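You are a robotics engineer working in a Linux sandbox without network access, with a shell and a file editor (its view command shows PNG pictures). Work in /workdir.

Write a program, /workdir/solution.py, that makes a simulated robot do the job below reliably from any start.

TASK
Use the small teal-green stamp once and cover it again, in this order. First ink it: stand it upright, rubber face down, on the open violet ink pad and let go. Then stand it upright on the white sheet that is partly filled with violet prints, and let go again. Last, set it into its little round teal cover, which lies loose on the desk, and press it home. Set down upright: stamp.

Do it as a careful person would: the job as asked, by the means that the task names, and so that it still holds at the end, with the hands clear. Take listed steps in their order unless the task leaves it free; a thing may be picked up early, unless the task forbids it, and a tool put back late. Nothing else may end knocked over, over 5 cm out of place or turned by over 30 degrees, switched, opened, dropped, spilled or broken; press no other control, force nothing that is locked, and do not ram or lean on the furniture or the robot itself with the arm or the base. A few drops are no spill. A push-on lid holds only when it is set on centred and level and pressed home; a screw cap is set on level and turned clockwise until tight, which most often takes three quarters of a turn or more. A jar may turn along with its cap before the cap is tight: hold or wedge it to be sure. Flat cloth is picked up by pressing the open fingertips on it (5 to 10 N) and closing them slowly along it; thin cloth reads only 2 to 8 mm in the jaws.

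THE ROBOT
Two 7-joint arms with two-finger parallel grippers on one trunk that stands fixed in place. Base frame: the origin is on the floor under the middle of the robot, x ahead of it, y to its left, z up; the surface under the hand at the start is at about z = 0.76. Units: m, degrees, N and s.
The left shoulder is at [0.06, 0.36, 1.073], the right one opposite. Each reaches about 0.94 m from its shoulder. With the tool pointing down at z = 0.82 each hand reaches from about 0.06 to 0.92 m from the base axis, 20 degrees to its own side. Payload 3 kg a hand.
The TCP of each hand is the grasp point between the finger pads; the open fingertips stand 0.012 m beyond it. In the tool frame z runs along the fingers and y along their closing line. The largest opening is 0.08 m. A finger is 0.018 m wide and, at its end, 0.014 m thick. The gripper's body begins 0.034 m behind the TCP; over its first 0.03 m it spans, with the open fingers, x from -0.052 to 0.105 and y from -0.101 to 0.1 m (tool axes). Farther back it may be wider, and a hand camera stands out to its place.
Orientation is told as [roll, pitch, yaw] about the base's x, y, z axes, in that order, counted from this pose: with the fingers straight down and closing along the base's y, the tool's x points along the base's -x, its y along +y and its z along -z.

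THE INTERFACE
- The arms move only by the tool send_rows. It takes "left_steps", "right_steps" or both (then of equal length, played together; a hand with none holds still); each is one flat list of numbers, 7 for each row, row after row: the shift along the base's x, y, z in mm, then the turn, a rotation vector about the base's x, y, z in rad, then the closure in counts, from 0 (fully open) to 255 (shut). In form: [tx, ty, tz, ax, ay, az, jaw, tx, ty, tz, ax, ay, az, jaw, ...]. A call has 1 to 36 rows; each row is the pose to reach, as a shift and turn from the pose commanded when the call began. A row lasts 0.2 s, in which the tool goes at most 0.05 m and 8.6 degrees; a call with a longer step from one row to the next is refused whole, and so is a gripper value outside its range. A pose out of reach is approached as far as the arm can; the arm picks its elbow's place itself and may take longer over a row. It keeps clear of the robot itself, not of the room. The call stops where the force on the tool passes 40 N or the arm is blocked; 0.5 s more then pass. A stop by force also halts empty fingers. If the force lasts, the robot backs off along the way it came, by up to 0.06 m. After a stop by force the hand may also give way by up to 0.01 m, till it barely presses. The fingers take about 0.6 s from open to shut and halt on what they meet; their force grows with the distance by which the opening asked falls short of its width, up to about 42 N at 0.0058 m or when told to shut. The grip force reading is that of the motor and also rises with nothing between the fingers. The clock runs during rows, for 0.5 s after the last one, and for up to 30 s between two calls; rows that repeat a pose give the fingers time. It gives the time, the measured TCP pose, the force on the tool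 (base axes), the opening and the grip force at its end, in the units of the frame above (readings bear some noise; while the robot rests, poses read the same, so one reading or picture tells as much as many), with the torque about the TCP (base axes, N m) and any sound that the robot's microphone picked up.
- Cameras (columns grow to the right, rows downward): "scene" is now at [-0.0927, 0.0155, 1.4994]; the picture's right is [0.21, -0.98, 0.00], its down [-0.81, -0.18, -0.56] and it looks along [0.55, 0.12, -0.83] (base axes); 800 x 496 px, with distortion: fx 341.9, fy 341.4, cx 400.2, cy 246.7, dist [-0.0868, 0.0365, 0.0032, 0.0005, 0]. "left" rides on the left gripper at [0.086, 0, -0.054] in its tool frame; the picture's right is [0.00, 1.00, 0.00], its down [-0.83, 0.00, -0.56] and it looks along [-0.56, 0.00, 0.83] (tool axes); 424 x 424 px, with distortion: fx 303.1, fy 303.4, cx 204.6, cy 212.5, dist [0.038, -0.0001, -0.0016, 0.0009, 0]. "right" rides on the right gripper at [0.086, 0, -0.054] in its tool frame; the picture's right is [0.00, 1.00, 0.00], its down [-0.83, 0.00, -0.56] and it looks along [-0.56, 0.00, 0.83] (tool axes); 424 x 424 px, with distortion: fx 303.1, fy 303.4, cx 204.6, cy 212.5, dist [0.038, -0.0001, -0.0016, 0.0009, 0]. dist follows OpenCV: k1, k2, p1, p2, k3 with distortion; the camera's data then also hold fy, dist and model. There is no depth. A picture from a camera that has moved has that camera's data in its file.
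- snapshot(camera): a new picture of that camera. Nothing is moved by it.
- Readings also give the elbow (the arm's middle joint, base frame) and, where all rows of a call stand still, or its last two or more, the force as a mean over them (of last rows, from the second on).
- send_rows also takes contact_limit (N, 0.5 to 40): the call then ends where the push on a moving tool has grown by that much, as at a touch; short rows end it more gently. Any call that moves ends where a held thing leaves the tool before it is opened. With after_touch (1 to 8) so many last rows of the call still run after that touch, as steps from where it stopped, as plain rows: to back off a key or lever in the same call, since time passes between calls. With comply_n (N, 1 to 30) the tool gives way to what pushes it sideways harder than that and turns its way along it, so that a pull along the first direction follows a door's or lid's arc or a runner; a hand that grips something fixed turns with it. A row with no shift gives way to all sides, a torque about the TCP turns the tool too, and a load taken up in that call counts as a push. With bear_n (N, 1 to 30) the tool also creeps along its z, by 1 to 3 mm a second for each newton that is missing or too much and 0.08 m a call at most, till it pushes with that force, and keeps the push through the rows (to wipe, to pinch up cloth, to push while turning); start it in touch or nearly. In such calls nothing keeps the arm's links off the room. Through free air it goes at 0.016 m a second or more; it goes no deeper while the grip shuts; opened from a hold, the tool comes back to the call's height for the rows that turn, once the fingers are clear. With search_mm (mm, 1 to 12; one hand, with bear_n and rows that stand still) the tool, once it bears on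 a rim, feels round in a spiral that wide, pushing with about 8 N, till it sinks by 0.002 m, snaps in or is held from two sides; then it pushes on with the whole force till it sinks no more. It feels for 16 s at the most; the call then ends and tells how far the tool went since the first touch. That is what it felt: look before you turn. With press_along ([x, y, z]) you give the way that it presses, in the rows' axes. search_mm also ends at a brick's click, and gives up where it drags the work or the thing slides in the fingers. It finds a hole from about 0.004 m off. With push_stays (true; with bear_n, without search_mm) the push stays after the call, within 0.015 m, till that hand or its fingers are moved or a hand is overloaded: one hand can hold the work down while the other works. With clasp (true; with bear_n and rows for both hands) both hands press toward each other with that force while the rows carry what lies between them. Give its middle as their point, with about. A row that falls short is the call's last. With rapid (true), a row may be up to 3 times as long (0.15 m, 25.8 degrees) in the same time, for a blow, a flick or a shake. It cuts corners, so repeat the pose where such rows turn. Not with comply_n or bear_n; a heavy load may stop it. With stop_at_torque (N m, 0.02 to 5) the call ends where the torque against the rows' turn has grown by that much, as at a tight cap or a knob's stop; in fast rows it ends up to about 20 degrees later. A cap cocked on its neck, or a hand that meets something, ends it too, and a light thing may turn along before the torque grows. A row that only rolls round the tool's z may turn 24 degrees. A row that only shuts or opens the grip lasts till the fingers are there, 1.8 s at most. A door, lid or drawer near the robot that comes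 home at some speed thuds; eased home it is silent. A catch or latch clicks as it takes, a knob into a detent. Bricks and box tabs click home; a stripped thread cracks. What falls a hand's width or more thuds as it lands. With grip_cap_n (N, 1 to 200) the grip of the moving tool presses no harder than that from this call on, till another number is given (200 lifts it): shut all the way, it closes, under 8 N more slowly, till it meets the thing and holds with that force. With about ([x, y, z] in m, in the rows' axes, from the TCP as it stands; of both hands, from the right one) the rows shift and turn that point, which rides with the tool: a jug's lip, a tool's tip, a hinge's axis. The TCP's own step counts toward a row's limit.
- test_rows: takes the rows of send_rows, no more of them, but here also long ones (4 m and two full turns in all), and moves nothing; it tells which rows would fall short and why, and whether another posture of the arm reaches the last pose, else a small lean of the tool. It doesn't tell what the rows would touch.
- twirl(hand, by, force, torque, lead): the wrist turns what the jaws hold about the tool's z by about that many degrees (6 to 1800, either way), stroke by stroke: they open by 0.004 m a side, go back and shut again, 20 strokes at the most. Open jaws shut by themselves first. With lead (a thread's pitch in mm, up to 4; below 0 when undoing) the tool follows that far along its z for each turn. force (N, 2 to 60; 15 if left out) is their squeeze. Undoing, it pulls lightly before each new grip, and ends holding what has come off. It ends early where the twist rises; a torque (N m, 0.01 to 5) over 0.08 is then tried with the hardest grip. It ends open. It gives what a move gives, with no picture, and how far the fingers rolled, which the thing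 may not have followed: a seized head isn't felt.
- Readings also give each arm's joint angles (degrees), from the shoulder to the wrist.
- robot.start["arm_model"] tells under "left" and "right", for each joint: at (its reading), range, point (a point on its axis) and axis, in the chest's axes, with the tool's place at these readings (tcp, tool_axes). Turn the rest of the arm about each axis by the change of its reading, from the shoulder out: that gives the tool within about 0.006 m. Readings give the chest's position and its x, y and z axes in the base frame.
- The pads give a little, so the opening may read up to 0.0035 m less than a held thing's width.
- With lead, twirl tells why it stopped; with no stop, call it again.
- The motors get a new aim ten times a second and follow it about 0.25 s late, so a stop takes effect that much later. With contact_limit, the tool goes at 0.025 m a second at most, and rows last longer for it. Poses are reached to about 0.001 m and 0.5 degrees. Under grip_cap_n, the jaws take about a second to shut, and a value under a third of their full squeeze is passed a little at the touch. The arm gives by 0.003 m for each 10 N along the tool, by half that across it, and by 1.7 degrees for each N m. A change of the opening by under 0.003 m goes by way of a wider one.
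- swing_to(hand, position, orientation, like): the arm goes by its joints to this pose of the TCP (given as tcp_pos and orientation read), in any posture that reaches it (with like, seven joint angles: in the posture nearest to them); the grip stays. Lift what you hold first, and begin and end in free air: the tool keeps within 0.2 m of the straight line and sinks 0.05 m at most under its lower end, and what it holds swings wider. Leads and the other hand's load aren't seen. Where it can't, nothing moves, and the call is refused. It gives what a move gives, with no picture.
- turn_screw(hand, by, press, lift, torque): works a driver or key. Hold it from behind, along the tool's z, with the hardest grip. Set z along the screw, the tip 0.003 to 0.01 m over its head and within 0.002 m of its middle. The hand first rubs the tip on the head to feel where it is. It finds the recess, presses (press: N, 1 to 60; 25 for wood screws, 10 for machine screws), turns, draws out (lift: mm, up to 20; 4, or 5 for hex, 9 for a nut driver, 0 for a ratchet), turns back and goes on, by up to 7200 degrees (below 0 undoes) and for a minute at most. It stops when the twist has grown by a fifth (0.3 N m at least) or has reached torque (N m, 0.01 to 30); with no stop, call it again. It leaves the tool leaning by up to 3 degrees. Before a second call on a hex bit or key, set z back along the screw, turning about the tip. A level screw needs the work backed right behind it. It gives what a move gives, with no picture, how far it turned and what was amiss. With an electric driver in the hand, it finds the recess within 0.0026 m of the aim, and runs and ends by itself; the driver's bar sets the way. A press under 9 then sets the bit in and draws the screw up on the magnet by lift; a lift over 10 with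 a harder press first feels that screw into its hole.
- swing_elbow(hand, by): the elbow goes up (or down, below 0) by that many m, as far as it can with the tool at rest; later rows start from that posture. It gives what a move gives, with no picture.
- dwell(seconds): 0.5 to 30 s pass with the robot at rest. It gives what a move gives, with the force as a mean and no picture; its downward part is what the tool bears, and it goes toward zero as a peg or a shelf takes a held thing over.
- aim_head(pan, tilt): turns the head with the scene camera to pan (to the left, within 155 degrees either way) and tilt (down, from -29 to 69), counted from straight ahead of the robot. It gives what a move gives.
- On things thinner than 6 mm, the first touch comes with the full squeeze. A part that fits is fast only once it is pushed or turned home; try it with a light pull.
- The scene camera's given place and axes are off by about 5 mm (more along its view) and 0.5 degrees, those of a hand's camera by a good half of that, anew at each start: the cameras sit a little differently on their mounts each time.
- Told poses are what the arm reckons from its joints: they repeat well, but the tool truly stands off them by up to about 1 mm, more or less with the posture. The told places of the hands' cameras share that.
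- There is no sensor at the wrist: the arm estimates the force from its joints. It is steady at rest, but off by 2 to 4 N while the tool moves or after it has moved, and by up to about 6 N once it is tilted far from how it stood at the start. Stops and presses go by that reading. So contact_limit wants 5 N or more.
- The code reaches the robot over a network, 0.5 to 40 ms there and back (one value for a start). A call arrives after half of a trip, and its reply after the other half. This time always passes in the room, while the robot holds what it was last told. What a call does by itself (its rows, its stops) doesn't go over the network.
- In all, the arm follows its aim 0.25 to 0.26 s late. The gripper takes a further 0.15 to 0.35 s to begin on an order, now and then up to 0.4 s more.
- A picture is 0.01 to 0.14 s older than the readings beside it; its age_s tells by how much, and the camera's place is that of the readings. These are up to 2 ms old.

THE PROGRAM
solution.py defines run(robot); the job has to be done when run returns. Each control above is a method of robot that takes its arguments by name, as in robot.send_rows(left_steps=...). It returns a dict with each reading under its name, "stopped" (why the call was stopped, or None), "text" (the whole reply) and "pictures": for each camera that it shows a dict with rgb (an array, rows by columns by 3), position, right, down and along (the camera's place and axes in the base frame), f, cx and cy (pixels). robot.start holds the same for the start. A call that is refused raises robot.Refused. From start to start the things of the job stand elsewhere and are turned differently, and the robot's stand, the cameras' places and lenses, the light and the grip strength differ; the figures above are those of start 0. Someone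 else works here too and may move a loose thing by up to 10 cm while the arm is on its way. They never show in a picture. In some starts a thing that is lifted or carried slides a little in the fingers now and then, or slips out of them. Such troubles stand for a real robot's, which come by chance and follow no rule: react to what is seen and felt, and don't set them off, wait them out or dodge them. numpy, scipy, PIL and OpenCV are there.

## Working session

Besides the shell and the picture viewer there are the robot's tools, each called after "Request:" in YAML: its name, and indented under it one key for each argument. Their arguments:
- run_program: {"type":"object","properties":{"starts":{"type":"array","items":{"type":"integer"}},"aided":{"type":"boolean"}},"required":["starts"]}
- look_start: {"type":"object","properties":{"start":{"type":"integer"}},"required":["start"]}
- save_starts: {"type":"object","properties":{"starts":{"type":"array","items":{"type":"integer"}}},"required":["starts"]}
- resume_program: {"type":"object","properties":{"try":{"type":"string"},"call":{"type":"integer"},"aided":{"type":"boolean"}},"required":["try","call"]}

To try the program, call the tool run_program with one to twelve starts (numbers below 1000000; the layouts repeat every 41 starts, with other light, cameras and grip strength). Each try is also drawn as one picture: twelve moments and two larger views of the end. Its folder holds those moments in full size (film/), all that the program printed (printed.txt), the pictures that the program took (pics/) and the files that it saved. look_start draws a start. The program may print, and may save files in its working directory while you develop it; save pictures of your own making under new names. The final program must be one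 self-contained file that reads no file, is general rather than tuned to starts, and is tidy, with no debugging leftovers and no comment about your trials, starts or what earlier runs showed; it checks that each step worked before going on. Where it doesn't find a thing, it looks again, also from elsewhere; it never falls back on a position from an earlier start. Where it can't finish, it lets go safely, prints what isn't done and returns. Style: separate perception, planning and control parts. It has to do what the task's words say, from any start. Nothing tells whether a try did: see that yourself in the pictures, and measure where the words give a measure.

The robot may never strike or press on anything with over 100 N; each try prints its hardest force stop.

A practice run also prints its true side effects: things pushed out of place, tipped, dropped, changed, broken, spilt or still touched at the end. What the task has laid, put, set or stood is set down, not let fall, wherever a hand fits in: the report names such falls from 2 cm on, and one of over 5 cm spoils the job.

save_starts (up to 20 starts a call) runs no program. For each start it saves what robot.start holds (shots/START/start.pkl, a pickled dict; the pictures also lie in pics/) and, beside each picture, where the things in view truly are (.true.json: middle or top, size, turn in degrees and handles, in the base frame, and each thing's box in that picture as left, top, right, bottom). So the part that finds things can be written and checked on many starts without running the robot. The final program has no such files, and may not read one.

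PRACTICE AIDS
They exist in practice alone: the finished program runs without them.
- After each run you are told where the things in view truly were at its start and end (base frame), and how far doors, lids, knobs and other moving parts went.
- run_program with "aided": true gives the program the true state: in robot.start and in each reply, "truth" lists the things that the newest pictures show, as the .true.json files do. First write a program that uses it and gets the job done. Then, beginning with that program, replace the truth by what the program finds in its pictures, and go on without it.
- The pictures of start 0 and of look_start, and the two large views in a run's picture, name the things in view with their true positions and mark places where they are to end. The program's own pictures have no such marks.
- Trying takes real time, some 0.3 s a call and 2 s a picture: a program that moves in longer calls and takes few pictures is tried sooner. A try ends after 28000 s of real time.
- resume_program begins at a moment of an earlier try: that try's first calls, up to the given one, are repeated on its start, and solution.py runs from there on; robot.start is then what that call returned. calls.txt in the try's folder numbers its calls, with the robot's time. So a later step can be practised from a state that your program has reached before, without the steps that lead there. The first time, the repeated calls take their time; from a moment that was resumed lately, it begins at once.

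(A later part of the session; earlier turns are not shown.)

View /workdir/v/a.png

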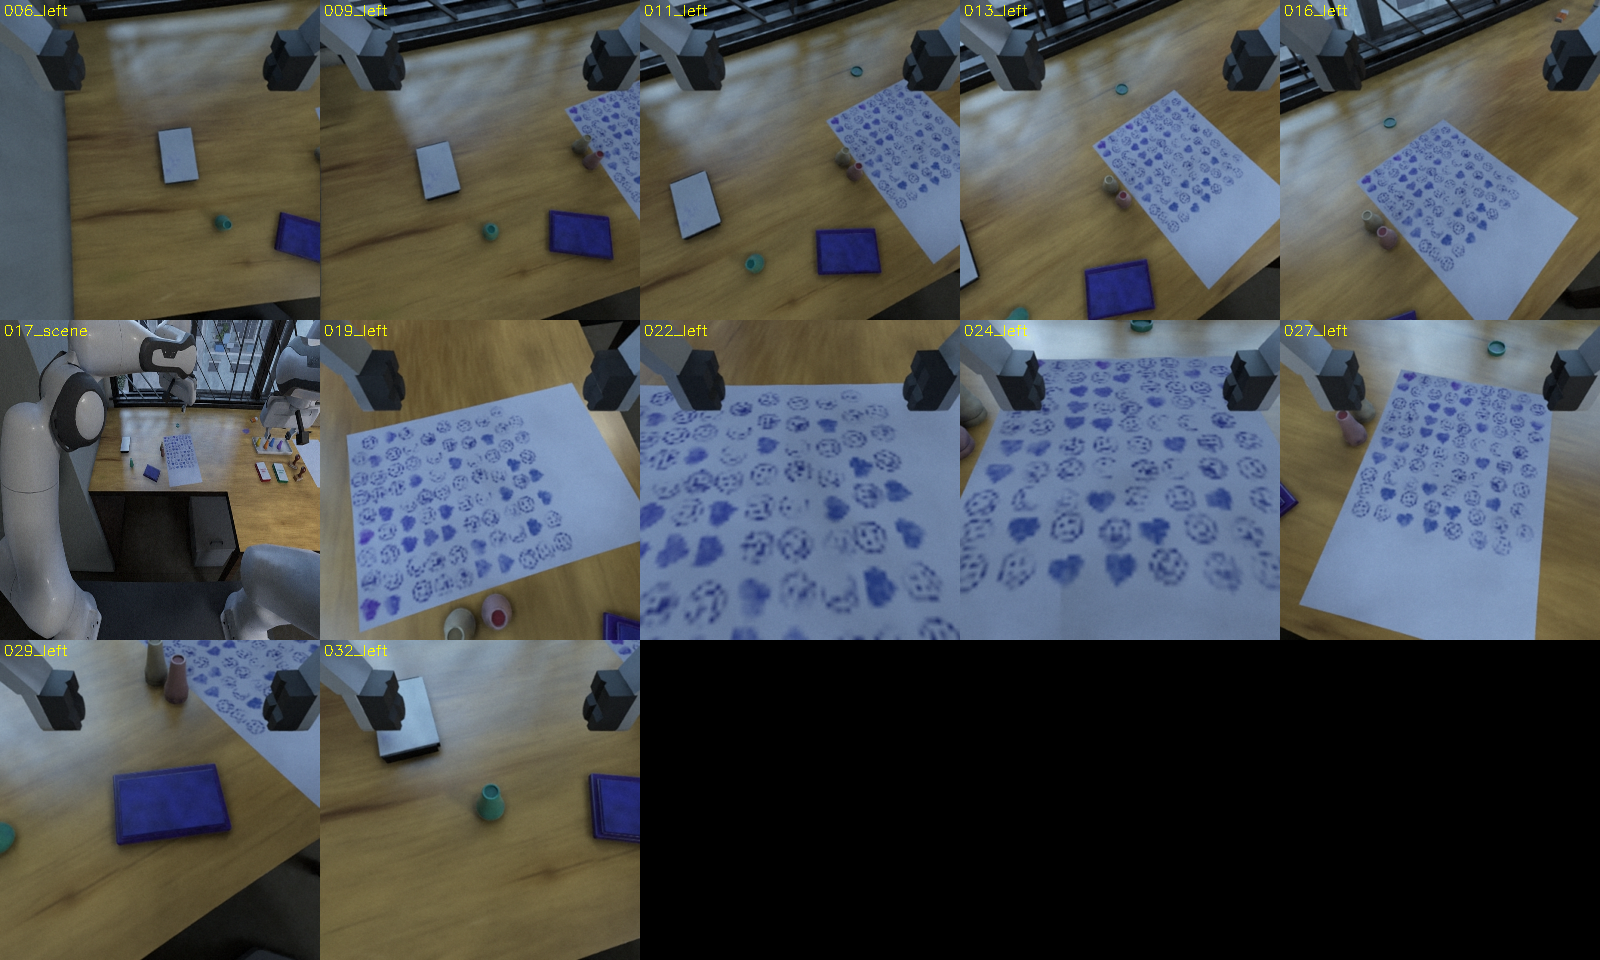

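```bash
cd /workdir && ls && wc -l src/*.py && cat src/00_head.py src/10_view.py src/20_desk.py src/25_calib.py
```

```text
__pycache__
base.py
build.sh
crop.py
dev.py
e1.py
e2.py
geo.py
harness.py
kin.py
mont.py
pics
runs
sheet.py
shots
solution.py
src
start0
t1.py
t2.py
t3.py
t4.py
t5.py
t6.py
t7.py
t8.py
tab.py
v
   55 src/00_head.py
  149 src/10_view.py
  107 src/20_desk.py
   43 src/25_calib.py
  202 src/30_teal.py
   81 src/40_flat.py
  137 src/50_arm.py
  231 src/60_plan.py
  123 src/70_hand.py
 1128 total
"""Ink the teal stamp, print it on the sheet and press it into its cover.

The file has four parts: perception (pictures to places), planning (places to
arm paths), control (paths to robot calls) and the job that strings them together.
Lengths are in metres and angles in degrees, in the robot's base frame.
"""
from dataclasses import dataclass, replace

import cv2
import numpy as np
from scipy import ndimage
from scipy.optimize import least_squares
from scipy.spatial.transform import Rotation

# ----------------------------------------------------------------------------
# What is known beforehand: the desk's height and the shapes of the things
# ----------------------------------------------------------------------------
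DESK_Z = 0.76
UP = np.array([0.0, 0.0, 1.0])

# Bodies of revolution, as (height over the foot, radius).
STAMP_PROFILE = np.array([
    (0.0, 9.6), (2.0, 10.2), (4.0, 11.6), (6.0, 12.6), (8.0, 12.7), (10.0, 12.2),
    (13.0, 11.0), (16.0, 10.0), (20.0, 9.2), (26.0, 8.4), (33.0, 7.7), (40.0, 7.1)]) / 1000
COVER_PROFILE = np.array([(0.0, 12.8), (3.0, 13.0), (6.0, 13.0)]) / 1000
STAMP_HEIGHT = 0.040
LYING_HEIGHT = 0.011       # of the axis at the stamp's middle, when it lies on its side
LYING_SLOPE = 10.0
COVER_FLOOR = 0.002
COVER_RIM = 0.006
COVERED_PROFILE = np.vstack([COVER_PROFILE, STAMP_PROFILE[STAMP_PROFILE[:, 0] > 0.0045] + (COVER_FLOOR, 0)])
PAD_SIZE = (0.095, 0.064)
PAD_HEIGHT = 0.012
SHEET_SIZE = (0.297, 0.210)
SURVEY_WIDTH = 1.0


class Trouble(Exception):
    """A step cannot go on in the way that it was begun."""


def unit(v):
    return v / np.linalg.norm(v, axis=-1, keepdims=True)


def heading(degrees):
    """Level unit vectors that point the given way."""
    a = np.radians(degrees)
    return np.stack([np.cos(a), np.sin(a), np.zeros_like(a)], -1)


def bearing(v):
    return np.degrees(np.arctan2(v[..., 1], v[..., 0]))


# ----------------------------------------------------------------------------
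# Perception: cameras
# ----------------------------------------------------------------------------
@dataclass(frozen=True)
class Patch:
    """A level grid of cells; rows run along x and columns along y."""
    x0: float
    y0: float
    rows: int
    cols: int
    cell: float

    @classmethod
    def around(cls, centre, half, cell):
        n = int(round(half / cell))
        return cls(centre[0] - n * cell, centre[1] - n * cell, 2 * n + 1, 2 * n + 1, cell)

    @classmethod
    def covering(cls, points, cell):
        low, high = points[:, :2].min(0), points[:, :2].max(0)
        return cls(*low, *(np.ceil((high - low) / cell).astype(int) + 1), cell)

    def place(self, row, col, z=DESK_Z):
        row, col = np.asarray(row, float), np.asarray(col, float)
        return np.stack([self.x0 + row * self.cell, self.y0 + col * self.cell, np.full(row.shape, z)], -1)

    def places(self, z=DESK_Z):
        return self.place(*np.indices((self.rows, self.cols)), z)

    def index(self, points):
        return (points[..., 0] - self.x0) / self.cell, (points[..., 1] - self.y0) / self.cell


@dataclass(frozen=True)
class View:
    """A picture with its camera. The columns of axes are right, down and along."""
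    rgb: np.ndarray
    position: np.ndarray
    axes: np.ndarray
    lens: np.ndarray
    dist: np.ndarray
    clear: np.ndarray           # False where the robot's own fingers are in the way

    @classmethod
    def of(cls, picture):
        rgb = np.asarray(picture["rgb"], np.float32)
        axes = np.column_stack([picture[k] for k in ("right", "down", "along")])
        lens = np.array([[picture["f"], 0, picture["cx"]],
                         [0, picture.get("fy", picture["f"]), picture["cy"]], [0, 0, 1]])
        return cls(rgb, np.array(picture["position"], float), Rotation.from_matrix(axes).as_matrix(), lens,
                   np.array(picture.get("dist", np.zeros(5)), float), np.ones(rgb.shape[:2], bool))

    def project(self, points):
        """Pixels (column, row) of points; far outside the picture for those out of sight."""
        local = (np.asarray(points) - self.position) @ self.axes
        depth = np.maximum(local[..., 2], 1e-6)
        x, y = local[..., 0] / depth, local[..., 1] / depth
        r2 = x * x + y * y
        lost = r2 > 2.5
        x, y, r2 = (np.where(lost, 0.0, a) for a in (x, y, r2))
        k1, k2, p1, p2, k3 = self.dist
        radial = 1 + r2 * (k1 + r2 * (k2 + r2 * k3))
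        u = self.lens[0, 0] * (x * radial + 2 * p1 * x * y + p2 * (r2 + 2 * x * x)) + self.lens[0, 2]
        v = self.lens[1, 1] * (y * radial + p1 * (r2 + 2 * y * y) + 2 * p2 * x * y) + self.lens[1, 2]
        return np.where(lost[..., None], -1e3, np.stack([u, v], -1))

    def rays(self, pixels):
        """The rays through the pixels, each as long as takes it one metre down."""
        pixels = np.asarray(pixels, float)
        flat = cv2.undistortPoints(pixels.reshape(-1, 1, 2), self.lens, self.dist).reshape(-1, 2)
        rays = np.column_stack([flat, np.ones(len(flat))]) @ self.axes.T
        return (rays / np.maximum(-rays[:, 2:], 1e-3)).reshape(pixels.shape[:-1] + (3,))

    def cast(self, pixels, z):
        """Where the rays through the pixels meet the level plane at height z."""
        return self.position + self.rays(pixels) * (self.position[2] - z)

    def sample(self, image, pixels):
        """Values of an image at an array of pixels, and whether each pixel shows the room."""
        u, v = (np.ascontiguousarray(pixels[..., k], np.float32) for k in (0, 1))
        values = cv2.remap(image, u, v, cv2.INTER_LINEAR, borderMode=cv2.BORDER_REPLICATE)
        return values, cv2.remap(self.clear.astype(np.float32), u, v, cv2.INTER_LINEAR) > 0.99

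    def from_above(self, patch, z=DESK_Z):
        """The picture as a map of the level plane at height z, and which cells were seen."""
        return self.sample(self.rgb, self.project(patch.places(z)))

    def corrected(self, correction):
        """This view with its camera shifted and turned (a rotation vector) in the camera's own axes."""
        return replace(self, position=self.position + self.axes @ correction[:3],
                       axes=self.axes @ Rotation.from_rotvec(correction[3:]).as_matrix())

    def without(self, solids):
        """This view with the outlines of some convex solids (arrays of corners) blanked."""
        clear = self.clear.astype(np.uint8)
        for corners in solids:
            pixels = self.project(corners).reshape(-1, 2)
            pixels = pixels[pixels[:, 0] > -999]
            if len(pixels) > 2:
                cv2.fillConvexPoly(clear, cv2.convexHull(np.round(pixels).astype(np.int32)), 0)
        return replace(self, clear=clear.astype(bool))


def smooth(image, sigma):
    return cv2.GaussianBlur(image, (0, 0), sigma)


def disc(radius):
    r = max(1, int(round(radius)))
    return cv2.getStructuringElement(cv2.MORPH_ELLIPSE, (2 * r + 1, 2 * r + 1))


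def opened(mask, radius):
    return cv2.morphologyEx(mask.astype(np.uint8), cv2.MORPH_OPEN, disc(radius)).astype(bool)


def closed(mask, radius):
    return cv2.morphologyEx(mask.astype(np.uint8), cv2.MORPH_CLOSE, disc(radius)).astype(bool)


def grown(mask, radius):
    return cv2.dilate(mask.astype(np.uint8), disc(radius)).astype(bool)


def largest_part(mask):
    labels, count = ndimage.label(mask)
    return labels == 1 + np.argmax(np.bincount(labels.ravel())[1:]) if count else mask


def shares(rgb):
    """Red, green and blue as shares of their sum; very dark pixels come out grey."""
    total = rgb.sum(-1, keepdims=True)
    return np.moveaxis((rgb + 3) / (total + 9), -1, 0)


def tints(rgb):
    """Log ratios of green to red and of blue to green; very dark pixels come out grey."""
    red, green, blue = np.moveaxis(np.log(rgb + 5), -1, 0)
    return green - red, blue - green


def detail(rgb, seen, fine, coarse):
    """Band-passed log brightness per colour, which changes little with exposure and glare."""
    log = np.log(rgb + 12) * seen[..., None]
    weight = seen.astype(np.float32)
    near, far = (smooth(log, s) / np.maximum(smooth(weight, s), 1e-3)[..., None] for s in (fine, coarse))
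    return ((near - far) * seen[..., None]).astype(np.float32)


# ----------------------------------------------------------------------------
# Perception: the desk, its walls and what stands tall on it
# ----------------------------------------------------------------------------
@dataclass(frozen=True)
class Desk:
    """The desk top in its own axes: ahead, toward the window, and left, toward the side wall."""
    turn: float
    near: float
    far: float
    wall: float

    def local(self, points):
        return points @ heading(self.turn), points @ heading(self.turn + 90.0)

    def place(self, ahead, left, z=DESK_Z):
        return ahead * heading(self.turn) + left * heading(self.turn + 90.0) + z * UP

    def room(self, points):
        """Distance from the side wall, which begins at the near edge, and from the window."""
        ahead, left = self.local(points)
        before, beside = self.near - ahead, self.wall - left
        corner = np.hypot(np.maximum(before, 0), np.maximum(beside, 0)) + np.minimum(np.maximum(before, beside), 0)
        return np.minimum(corner, self.far - ahead)

    def holds(self, points, margin=0.0):
        ahead, left = self.local(points)
        return (ahead > self.near + margin) & (ahead < self.far - margin) & (left < self.wall - margin)

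    def corners(self, width):
        return np.array([self.place(a, b) for a in (self.near, self.far) for b in (self.wall, self.wall - width)])


def wood_mask(rgb, seen):
    rgb = smooth(rgb, 0.8)
    red, green, blue = shares(rgb)
    brown = seen & (red - blue > 0.09) & (red - green > 0.015) & (green - blue > 0.03) & (rgb[..., 0] > 55)
    if brown.sum() < 200:
        return np.zeros_like(brown)
    return opened(brown & (rgb[..., 0] > 0.55 * np.median(rgb[..., 0][brown])), 1)


def find_desk(views, cell=0.004):
    """Fits the desk's three edges to the wood that the views show. Unseen wood only makes it smaller."""
    patch = Patch(-0.1, -0.8, int(1.4 / cell), int(2.0 / cell), cell)
    places = patch.places()
    wood, rim = np.zeros((2, patch.rows, patch.cols), bool)
    for view in views:
        rgb, seen = view.from_above(patch)
        mask = wood_mask(rgb, seen)
        wood |= mask
        rim |= mask & grown(~mask, 1) & ~grown(~seen, 2)
    labels, _ = ndimage.label(opened(wood, 2))
    wood = (labels > 0) & (np.bincount(labels.ravel())[labels] * cell ** 2 > 0.003)
    if wood.sum() * cell ** 2 < 0.03 or not (rim & wood).any():
        return None

    def straightness(turn):
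        bins = np.arange(-2, 2, cell)
        counts = [ndimage.gaussian_filter1d(np.histogram(edge @ heading(turn + a), bins)[0].astype(float), 1.0)
                  for a in (0.0, 90.0)]
        return sum((c ** 2).sum() for c in counts)

    edge, top = places[rim & wood], places[wood]
    turn = max(np.arange(0, 90, 0.25), key=straightness)
    turn = max(turn + np.array([-180.0, -90.0, 0.0, 90.0]), key=lambda t: np.percentile(top @ heading(t), 2))
    ahead, left = top @ heading(turn), top @ heading(turn + 90.0)

    def bound(values):
        """The highest value that a strip a few centimetres long still reaches."""
        return np.sort(values)[-min(len(values), int(0.06 / cell))]

    wall = bound(left)
    return Desk(float(turn), -bound(-ahead[left > wall - 0.25]), bound(ahead[left > wall - 0.8]), wall)


def raised_points(view, other):
    """Points of a view that match the other view far better well above the desk than on it."""
    levels = np.arange(-0.02, 0.076, 0.005)
    rays = view.rays(np.stack(np.indices(view.clear.shape)[::-1], -1))
    own, their = (detail(v.rgb, v.clear, 0.9, 6.0) for v in (view, other))
    costs, seen = [], ~grown(~view.clear, 4)
    for level in levels:
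        marks, shown = other.sample(their, other.project(view.position + rays * (view.position[2] - DESK_Z - level)))
        costs.append(smooth(((marks - own) ** 2).mean(-1), 2.0))
        seen &= ~grown(~shown, 4)
    costs = np.array(costs)
    flat, best = costs[levels < 0.016].min(0), costs.min(0)
    texture = smooth((own ** 2).mean(-1), 2.0)
    sure = opened(seen & (best < 0.4 * flat) & (best < 0.3 * texture) & (flat - best > 0.002) & (best < costs[-1]), 1)
    return view.position + rays[sure] * (view.position[2] - DESK_Z - levels[costs.argmin(0)[sure]])[:, None]


def tall_things(views, desk, patch):
    """A map of the heights of what stands tall on the desk, from a row of overlapping views."""
    heights, votes = np.zeros((2, patch.rows, patch.cols))
    for view, other in [*zip(views, views[1:]), *zip(views[1:], views)]:
        points = raised_points(view, other)
        points = points[desk.holds(points, 0.02)]
        row, col = np.round(patch.index(points)).astype(int)
        inside = (row >= 0) & (row < patch.rows) & (col >= 0) & (col < patch.cols)
        found = np.zeros_like(heights)
        np.maximum.at(found, (row[inside], col[inside]), points[inside, 2] - DESK_Z)
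        heights = np.maximum(heights, found)
        votes += grown(found > 0, 1)
    return np.where(votes >= 3, heights, 0.0)


# ----------------------------------------------------------------------------
# Perception: how a hand's camera really sits on its mount
# ----------------------------------------------------------------------------
def matching_pixels(first, second, patch):
    """Pairs of pixels at which two views show the same spots of the desk's plane."""
    maps, seen = zip(*(view.from_above(patch) for view in (first, second)))
    both = ~grown(~(seen[0] & seen[1]), 6)
    marks = [detail(m, s, 1.6, 8.0)[..., :2].mean(-1) for m, s in zip(maps, seen)]
    if both.mean() < 0.1:
        return np.zeros((2, 0, 2))
    one, two = (np.clip(128 + 40 * m / m[both].std(), 0, 255).astype(np.uint8) for m in marks)
    spots = cv2.goodFeaturesToTrack(one, 150, 0.08, 10, mask=(~grown(~both, 14)).astype(np.uint8), blockSize=9)
    if spots is None:
        return np.zeros((2, 0, 2))
    there, found, _ = cv2.calcOpticalFlowPyrLK(one, two, spots, None, winSize=(31, 31), maxLevel=2)
    back, _, _ = cv2.calcOpticalFlowPyrLK(two, one, there, None, winSize=(31, 31), maxLevel=2)
    good = (found[:, 0] > 0) & (np.linalg.norm(back - spots, axis=-1)[:, 0] < 0.5)
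    return np.array([view.project(patch.place(cells[good, 0, 1], cells[good, 0, 0]))
                     for view, cells in ((first, spots), (second, there))])


def calibrate(views, centre):
    """The camera's correction that makes views of the desk around centre agree, or None."""
    patch = Patch.around(centre, 0.11, 0.0007)
    pairs = [(a, b) for a in range(len(views)) for b in range(a)]
    doubt = np.repeat([0.004, 0.006], 3)
    correction = np.zeros(6)
    for tolerance in (0.001, 0.0003, 0.0002):
        fixed = [view.corrected(correction) for view in views]
        matches = [(a, b, matching_pixels(fixed[a], fixed[b], patch)) for a, b in pairs]
        matches = [match for match in matches if match[2].shape[1] >= 10]
        if len(matches) < len(views):
            return None

        def gaps(x):
            return np.vstack([views[a].corrected(x).cast(pixels[0], DESK_Z) - views[b].corrected(x).cast(pixels[1], DESK_Z)
                              for a, b, pixels in matches])[:, :2]

        correction = least_squares(lambda x: np.append(gaps(x) / tolerance, x / doubt), correction,
                                   loss="soft_l1", x_scale=doubt).x
    return correction if np.median(np.linalg.norm(gaps(correction), axis=1)) < 0.0008 else None
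```

```bash
cd /workdir && cat src/30_teal.py src/40_flat.py
```

```text
# ----------------------------------------------------------------------------
# Perception: the stamp and its cover, by their outlines
# ----------------------------------------------------------------------------
def across(axis):
    """Two unit vectors at right angles to an axis; for a leaning axis the first is level."""
    first = unit(np.cross(UP, axis)) if abs(axis[2]) < 0.9 else unit(np.cross(axis, [1.0, 0.0, 0.0]))
    return first, np.cross(axis, first)


def surface_of(profile):
    """Rings of points on a body of revolution about z."""
    heights = np.union1d(profile[:, 0], np.arange(0, profile[-1, 0], 0.0015))
    radii = np.interp(heights, *profile.T)
    return radii[:, None, None] * heading(np.arange(0.0, 360.0, 4.0)) + heights[:, None, None] * UP


STAMP, COVER, COVERED_STAMP = (surface_of(p) for p in (STAMP_PROFILE, COVER_PROFILE, COVERED_PROFILE))


@dataclass(frozen=True)
class Piece:
    """A round teal thing: its shape, the middle of its foot, its axis, and how well a picture bore it out."""
    shape: np.ndarray
    foot: np.ndarray
    axis: np.ndarray
    support: float = 0.0

    @property
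    def middle(self):
        return self.foot + self.axis * self.shape[-1, 0, 2] / 2

    @property
    def tilt(self):
        return np.degrees(np.arccos(np.clip(self.axis[2], -1, 1)))

    @property
    def frame(self):
        return np.array([*across(self.axis), self.axis])

    @property
    def surface(self):
        return self.foot + self.shape @ self.frame

    def moved(self, turn, shift):
        return replace(self, foot=turn @ self.foot + shift, axis=turn @ self.axis)

    def silhouette(self, view):
        mask = np.zeros(view.clear.shape, np.uint8)
        rings = np.round(16 * view.project(self.surface[:, ::2])).astype(np.int32)
        if rings.min() > -15000:
            for lower, upper in zip(rings, rings[1:]):
                cv2.fillConvexPoly(mask, cv2.convexHull(np.vstack([lower, upper])), 1, shift=4)
        return mask.astype(bool)


def outline(view, piece):
    """Points of the piece's shape that lie on its outline in a view, with the outward directions there."""
    mask = piece.silhouette(view).astype(np.uint8)
    borders, _ = cv2.findContours(mask, cv2.RETR_EXTERNAL, cv2.CHAIN_APPROX_NONE)
    if not borders or len(borders[0]) < 12:
        return np.zeros((0, 3)), np.zeros((0, 2))
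    border = borders[0][::1 + len(borders[0]) // 130, 0]
    down, right = np.gradient(smooth(mask.astype(np.float32), 2.0))
    normals = -unit(np.column_stack([g[border[:, 1], border[:, 0]] for g in (right, down)]) + 1e-9)
    pixels = view.project(piece.surface).reshape(-1, 2)
    out, along = (n @ pixels.T - (n * border).sum(1, keepdims=True) for n in (normals, normals[:, ::-1] * [-1, 1]))
    chosen = np.argmax(np.where((np.abs(along) < 2) & (out < 3), out, -np.inf), 1)
    return piece.shape.reshape(-1, 3)[chosen], normals


def teal_edges(view, signal, pixels, normals, reach):
    """Where teal ends along lines through the pixels, how sharply, and whether each line was in sight."""
    steps = np.arange(-reach - 1, reach + 1.01, 0.25)
    values, seen = view.sample(signal, pixels[:, None] + steps[:, None] * normals[:, None])
    falls = np.where(seen[:, :-4] & seen[:, 4:], values[:, :-4] - values[:, 4:], 0)
    steps = steps[2:-2]
    best = np.argmax(falls * (1 - 0.3 * (steps / reach) ** 2), 1)
    strength = falls[np.arange(len(best)), best]
    peak = np.maximum(falls - 0.6 * strength[:, None], 0) * (np.abs(steps - steps[best, None]) < 2.1)
    found = (peak * steps).sum(1) / np.maximum(peak.sum(1), 1e-6)
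    return pixels + found[:, None] * normals, strength, seen[:, np.abs(np.arange(seen.shape[1]) - 4 * reach - 4) < 9].all(1)


def tamed(misses):
    """Misses whose squares grow only slowly once they are large."""
    return np.sign(misses) * np.sqrt(np.log1p(misses ** 2))


def fit_outline(view, guess, doubt, reach=0.005):
    """Moves a piece till its outline lies on the picture's edges.

    Doubt tells how far it may shift along its own three axes and lean (rad) toward the first two.
    """
    signal = smooth(view.rgb[..., 1] - 1.15 * view.rgb[..., 0], 0.8)
    scale = view.lens[0, 0] / np.linalg.norm(guess.middle - view.position)
    frame, half, doubt = guess.frame, guess.shape[-1, 0, 2] / 2, np.array(doubt)

    def posed(x):
        shift, lean = np.split(x * doubt, [3])
        axis = unit(np.append(lean, 1.0) @ frame)
        return replace(guess, foot=guess.middle + shift @ frame - half * axis, axis=axis)

    def misses(x):
        piece = posed(x)
        return ((view.project(piece.foot + points @ piece.frame) - edges) * normals).sum(1)

    x = np.zeros(5)
    for width in np.maximum(np.round(scale * reach * np.array([1.0, 0.6, 0.3, 0.0])), 2):
        piece = posed(x)
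        points, normals = outline(view, piece)
        if not len(points):
            return replace(guess, support=0.0)
        edges, strength, seen = teal_edges(view, signal, view.project(piece.foot + points @ piece.frame), normals, width)
        good = seen & (strength > max(2.0, 0.2 * np.percentile(strength, 75)))
        if good.sum() < 10 or seen.mean() < 0.3:
            return replace(guess, support=0.0)
        points, normals, edges = points[good], normals[good], edges[good]
        weight = np.sqrt(40 / len(points))
        x = least_squares(lambda x: np.append(weight * tamed(misses(x) / (0.25 * width)), x), x, xtol=1e-4).x
    return replace(posed(x), support=(np.abs(misses(x)) < max(0.6, 0.0004 * scale)).sum() / seen.sum())


def teal_mask(view):
    greener, bluer = tints(smooth(view.rgb, 0.8))
    return view.clear & (greener > 0.22) & (greener - bluer > 0.17) & (bluer > -0.4)


def teal_blobs(view, desk):
    """Masks of the teal patches on the desk that have about the size of the stamp or its cover."""
    labels, count = ndimage.label(closed(teal_mask(view), 2))
    for label in 1 + np.flatnonzero(np.bincount(labels.ravel())[1:] >= 12):
        blob = labels == label
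        place = view.cast(ndimage.center_of_mass(blob)[::-1], DESK_Z + 0.01)
        area = blob.sum() * (np.linalg.norm(place - view.position) / view.lens[0, 0]) ** 2
        if 0.00004 < area < 0.0022 and desk.holds(place, -0.02):
            yield blob


def guesses(view, blob):
    """What a teal patch may be, each with its doubts for fit_outline."""
    pixels = np.argwhere(blob)[:, ::-1]
    low, middle = (view.cast(pixels.mean(0), DESK_Z + z) for z in (0.003, 0.018))
    away = unit((low - view.position) * [1, 1, 0])
    for shift in (0.0, 0.007):
        yield Piece(COVER, low + shift * away - 0.003 * UP, UP), (0.01, 0.01, 0, 0, 0)
    yield Piece(STAMP, middle - 0.016 * UP, UP), (0.01, 0.01, 0.006, 0, 0)
    spread = view.cast(pixels, DESK_Z + LYING_HEIGHT)
    lengthwise = np.linalg.eigh(np.cov(spread.T))[1][:, -1]
    for way in (lengthwise, -lengthwise):
        axis = unit(way - np.tan(np.radians(LYING_SLOPE)) * UP)
        yield Piece(STAMP, spread.mean(0) - 0.017 * axis, axis), (0.01, 0.003, 0.01, 0.4, 0.02)


def merit(view, piece, blob):
    """How well a piece explains a teal patch: edges met, no teal left over, and a stamp teal all over."""
    inside = piece.silhouette(view) & view.clear
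    spill = (blob & ~grown(inside, 1)).sum() / blob.sum()
    fill = (blob & inside).sum() / max(inside.sum(), 1)
    return piece.support - 1.5 * spill - (0 if piece.shape is COVER else max(0.75 - fill, 0))


def settled(view, piece):
    """A standing piece moved along its line of sight onto the desk or the pad, if it seems to be about there."""
    sight = piece.middle - view.position
    gap = min(DESK_Z + np.array([0.0, PAD_HEIGHT]) - piece.foot[2], key=abs)
    if piece.tilt > 10 or abs(gap) > 0.001 + 0.06 * (sight @ sight):
        return piece
    return replace(piece, foot=piece.foot + sight * gap / sight[2])


def find_pieces(view, desk):
    """Each stamp or cover that a view may show, with its lead over the other reading of that patch."""
    for blob in teal_blobs(view, desk):
        fits = [fit_outline(view, *guess, reach=0.007) for guess in guesses(view, blob)]
        merits = np.array([merit(view, fit, blob) for fit in fits])
        is_cover = np.array([fit.shape is COVER for fit in fits])
        for own in (is_cover, ~is_cover):
            best = np.argmax(np.where(own, merits, -np.inf))
            if merits[best] > 0.5:
                yield settled(view, fits[best]), merits[best] - max(merits[~own].max(), 0.3)


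def find_piece(views, desk, shape, expected=None):
    """The stamp or the cover: the one that is where it was expected, or else the clearest one."""
    best, best_lead = None, 0.12
    for view in views:
        for piece, lead in find_pieces(view, desk):
            if expected is not None and np.linalg.norm((piece.foot - expected)[:2]) < 0.012:
                lead += 0.25
            if piece.shape is shape and lead > best_lead:
                best, best_lead = piece, lead
    return best


def find_held_stamp(view, expected):
    """The stamp between the fingers, which may have slid along its axis, or None."""
    fits = [fit_outline(view, replace(expected, foot=expected.foot - slide * expected.axis),
                        (0.003, 0.003, 0.005, 0.12, 0.12)) for slide in (0.0, 0.005, 0.010)]
    best = max(fits, key=lambda fit: fit.support)
    return best if best.support > 0.55 else None


# ----------------------------------------------------------------------------
# Perception: the ink pad and the sheet, by their colours and sizes
# ----------------------------------------------------------------------------
@dataclass(frozen=True)
class Rectangle:
    centre: np.ndarray
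    turn: float
    size: tuple

    def depth(self, points):
        """How far inside the nearest edge the points lie."""
        offsets = points - self.centre
        return np.minimum(*(side / 2 - np.abs(offsets @ heading(self.turn + a)) for side, a in zip(self.size, (0, 90))))


def fit_rectangle(evidence, patch, size):
    """The rectangle of a given size with the highest mean evidence, and that mean."""
    cells = Patch.around((0, 0), np.hypot(*size) / 2, patch.cell).places(0.0)
    best, best_mean = None, -np.inf
    for turn in np.arange(0.0, 180.0, 3.0):
        kernel = np.clip(0.5 + Rectangle(np.zeros(3), turn, size).depth(cells) / patch.cell, 0, 1).astype(np.float32)
        means = cv2.filter2D(evidence.astype(np.float32), -1, kernel / kernel.sum(), borderType=cv2.BORDER_CONSTANT)
        if means.max() > best_mean:
            best = Rectangle(patch.place(*np.unravel_index(means.argmax(), means.shape)), turn, size)
            best_mean = means.max()
    return best, best_mean


def vote(masks, seen):
    """1 where most of the views that see a cell say yes, -1 where they don't, 0 where none sees it."""
    yes, count = np.sum(np.logical_and(masks, seen), 0), np.sum(seen, 0)
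    return np.where(count == 0, 0, np.where(2 * yes > count, 1, -1))


def find_pad(views, patch):
    maps, seen = zip(*(view.from_above(patch, DESK_Z + PAD_HEIGHT / 2) for view in views))
    evidence = vote([tints(smooth(rgb, 0.7))[1] > 0.42 for rgb in maps], seen)
    pad, mean = fit_rectangle(evidence, patch, PAD_SIZE)
    inside = evidence[pad.depth(patch.places()) > 0.004]
    return pad if mean > 0.4 and (inside < 0).mean() < 0.1 else None


def paper_and_ink(view, patch):
    """Maps of printed-on paper, of the violet ink on it, and of what the view sees."""
    rgb, seen = view.from_above(patch)
    bluer = tints(smooth(rgb, 0.7))[1]
    wider_than_a_print = disc(0.014 / patch.cell)
    ground = cv2.morphologyEx(np.where(seen, bluer, 1).astype(np.float32), cv2.MORPH_OPEN, wider_than_a_print)
    bright = cv2.morphologyEx(rgb[..., 1] * seen, cv2.MORPH_CLOSE, wider_than_a_print)
    ink = seen & (bluer - ground > 0.1) & (ground > 0.0) & (ground < 0.38) & (bright > 70) & (rgb[..., 1] < 0.9 * bright)
    printed = opened(closed(ink, 0.015 / patch.cell), 0.012 / patch.cell)
    ink &= grown(printed, 0.025 / patch.cell)
    if ink.sum() * patch.cell ** 2 < 0.0003:
        return np.zeros_like(seen), np.zeros_like(seen), seen
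    tint, level = np.median(ground[ink]), np.median(bright[ink])
    return seen & (bluer > tint - 0.09) & (ground < 0.42) & (bright > 0.5 * level), ink, seen


def find_sheet(views, patch):
    """The sheet with the prints, the middle of the prints and the blank spot nearest to its centre; or None."""
    papers, inks, seen = zip(*(paper_and_ink(view, patch) for view in views))
    seen = [shown & ink.any() for shown, ink in zip(seen, inks)]
    ink = np.any(inks, 0)
    sheet, mean = fit_rectangle(vote(papers, seen) + 0.5 * ink, patch, SHEET_SIZE)
    places = patch.places()
    ink &= sheet.depth(places) > 0
    if mean < 0.7 or ink.sum() * patch.cell ** 2 < 0.002:
        return None
    blank = np.minimum(ndimage.distance_transform_edt(~closed(ink, 0.035 / patch.cell)) * patch.cell, 0.018)
    worth = 10 * blank - np.linalg.norm(places - sheet.centre, axis=-1) - (sheet.depth(places) < 0.04)
    return sheet, places[ink].mean(0), places[np.unravel_index(worth.argmax(), worth.shape)]


def on_sheet(view, point):
    """Whether a view shows the printed sheet all round a point."""
    patch = Patch.around(point, 0.12, 0.002)
    paper, _, seen = paper_and_ink(view, patch)
    around = seen & (np.linalg.norm((patch.places() - point)[..., :2], axis=-1) < 0.03)
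    return around.sum() * patch.cell ** 2 > 0.0005 and paper[around].mean() > 0.9
```

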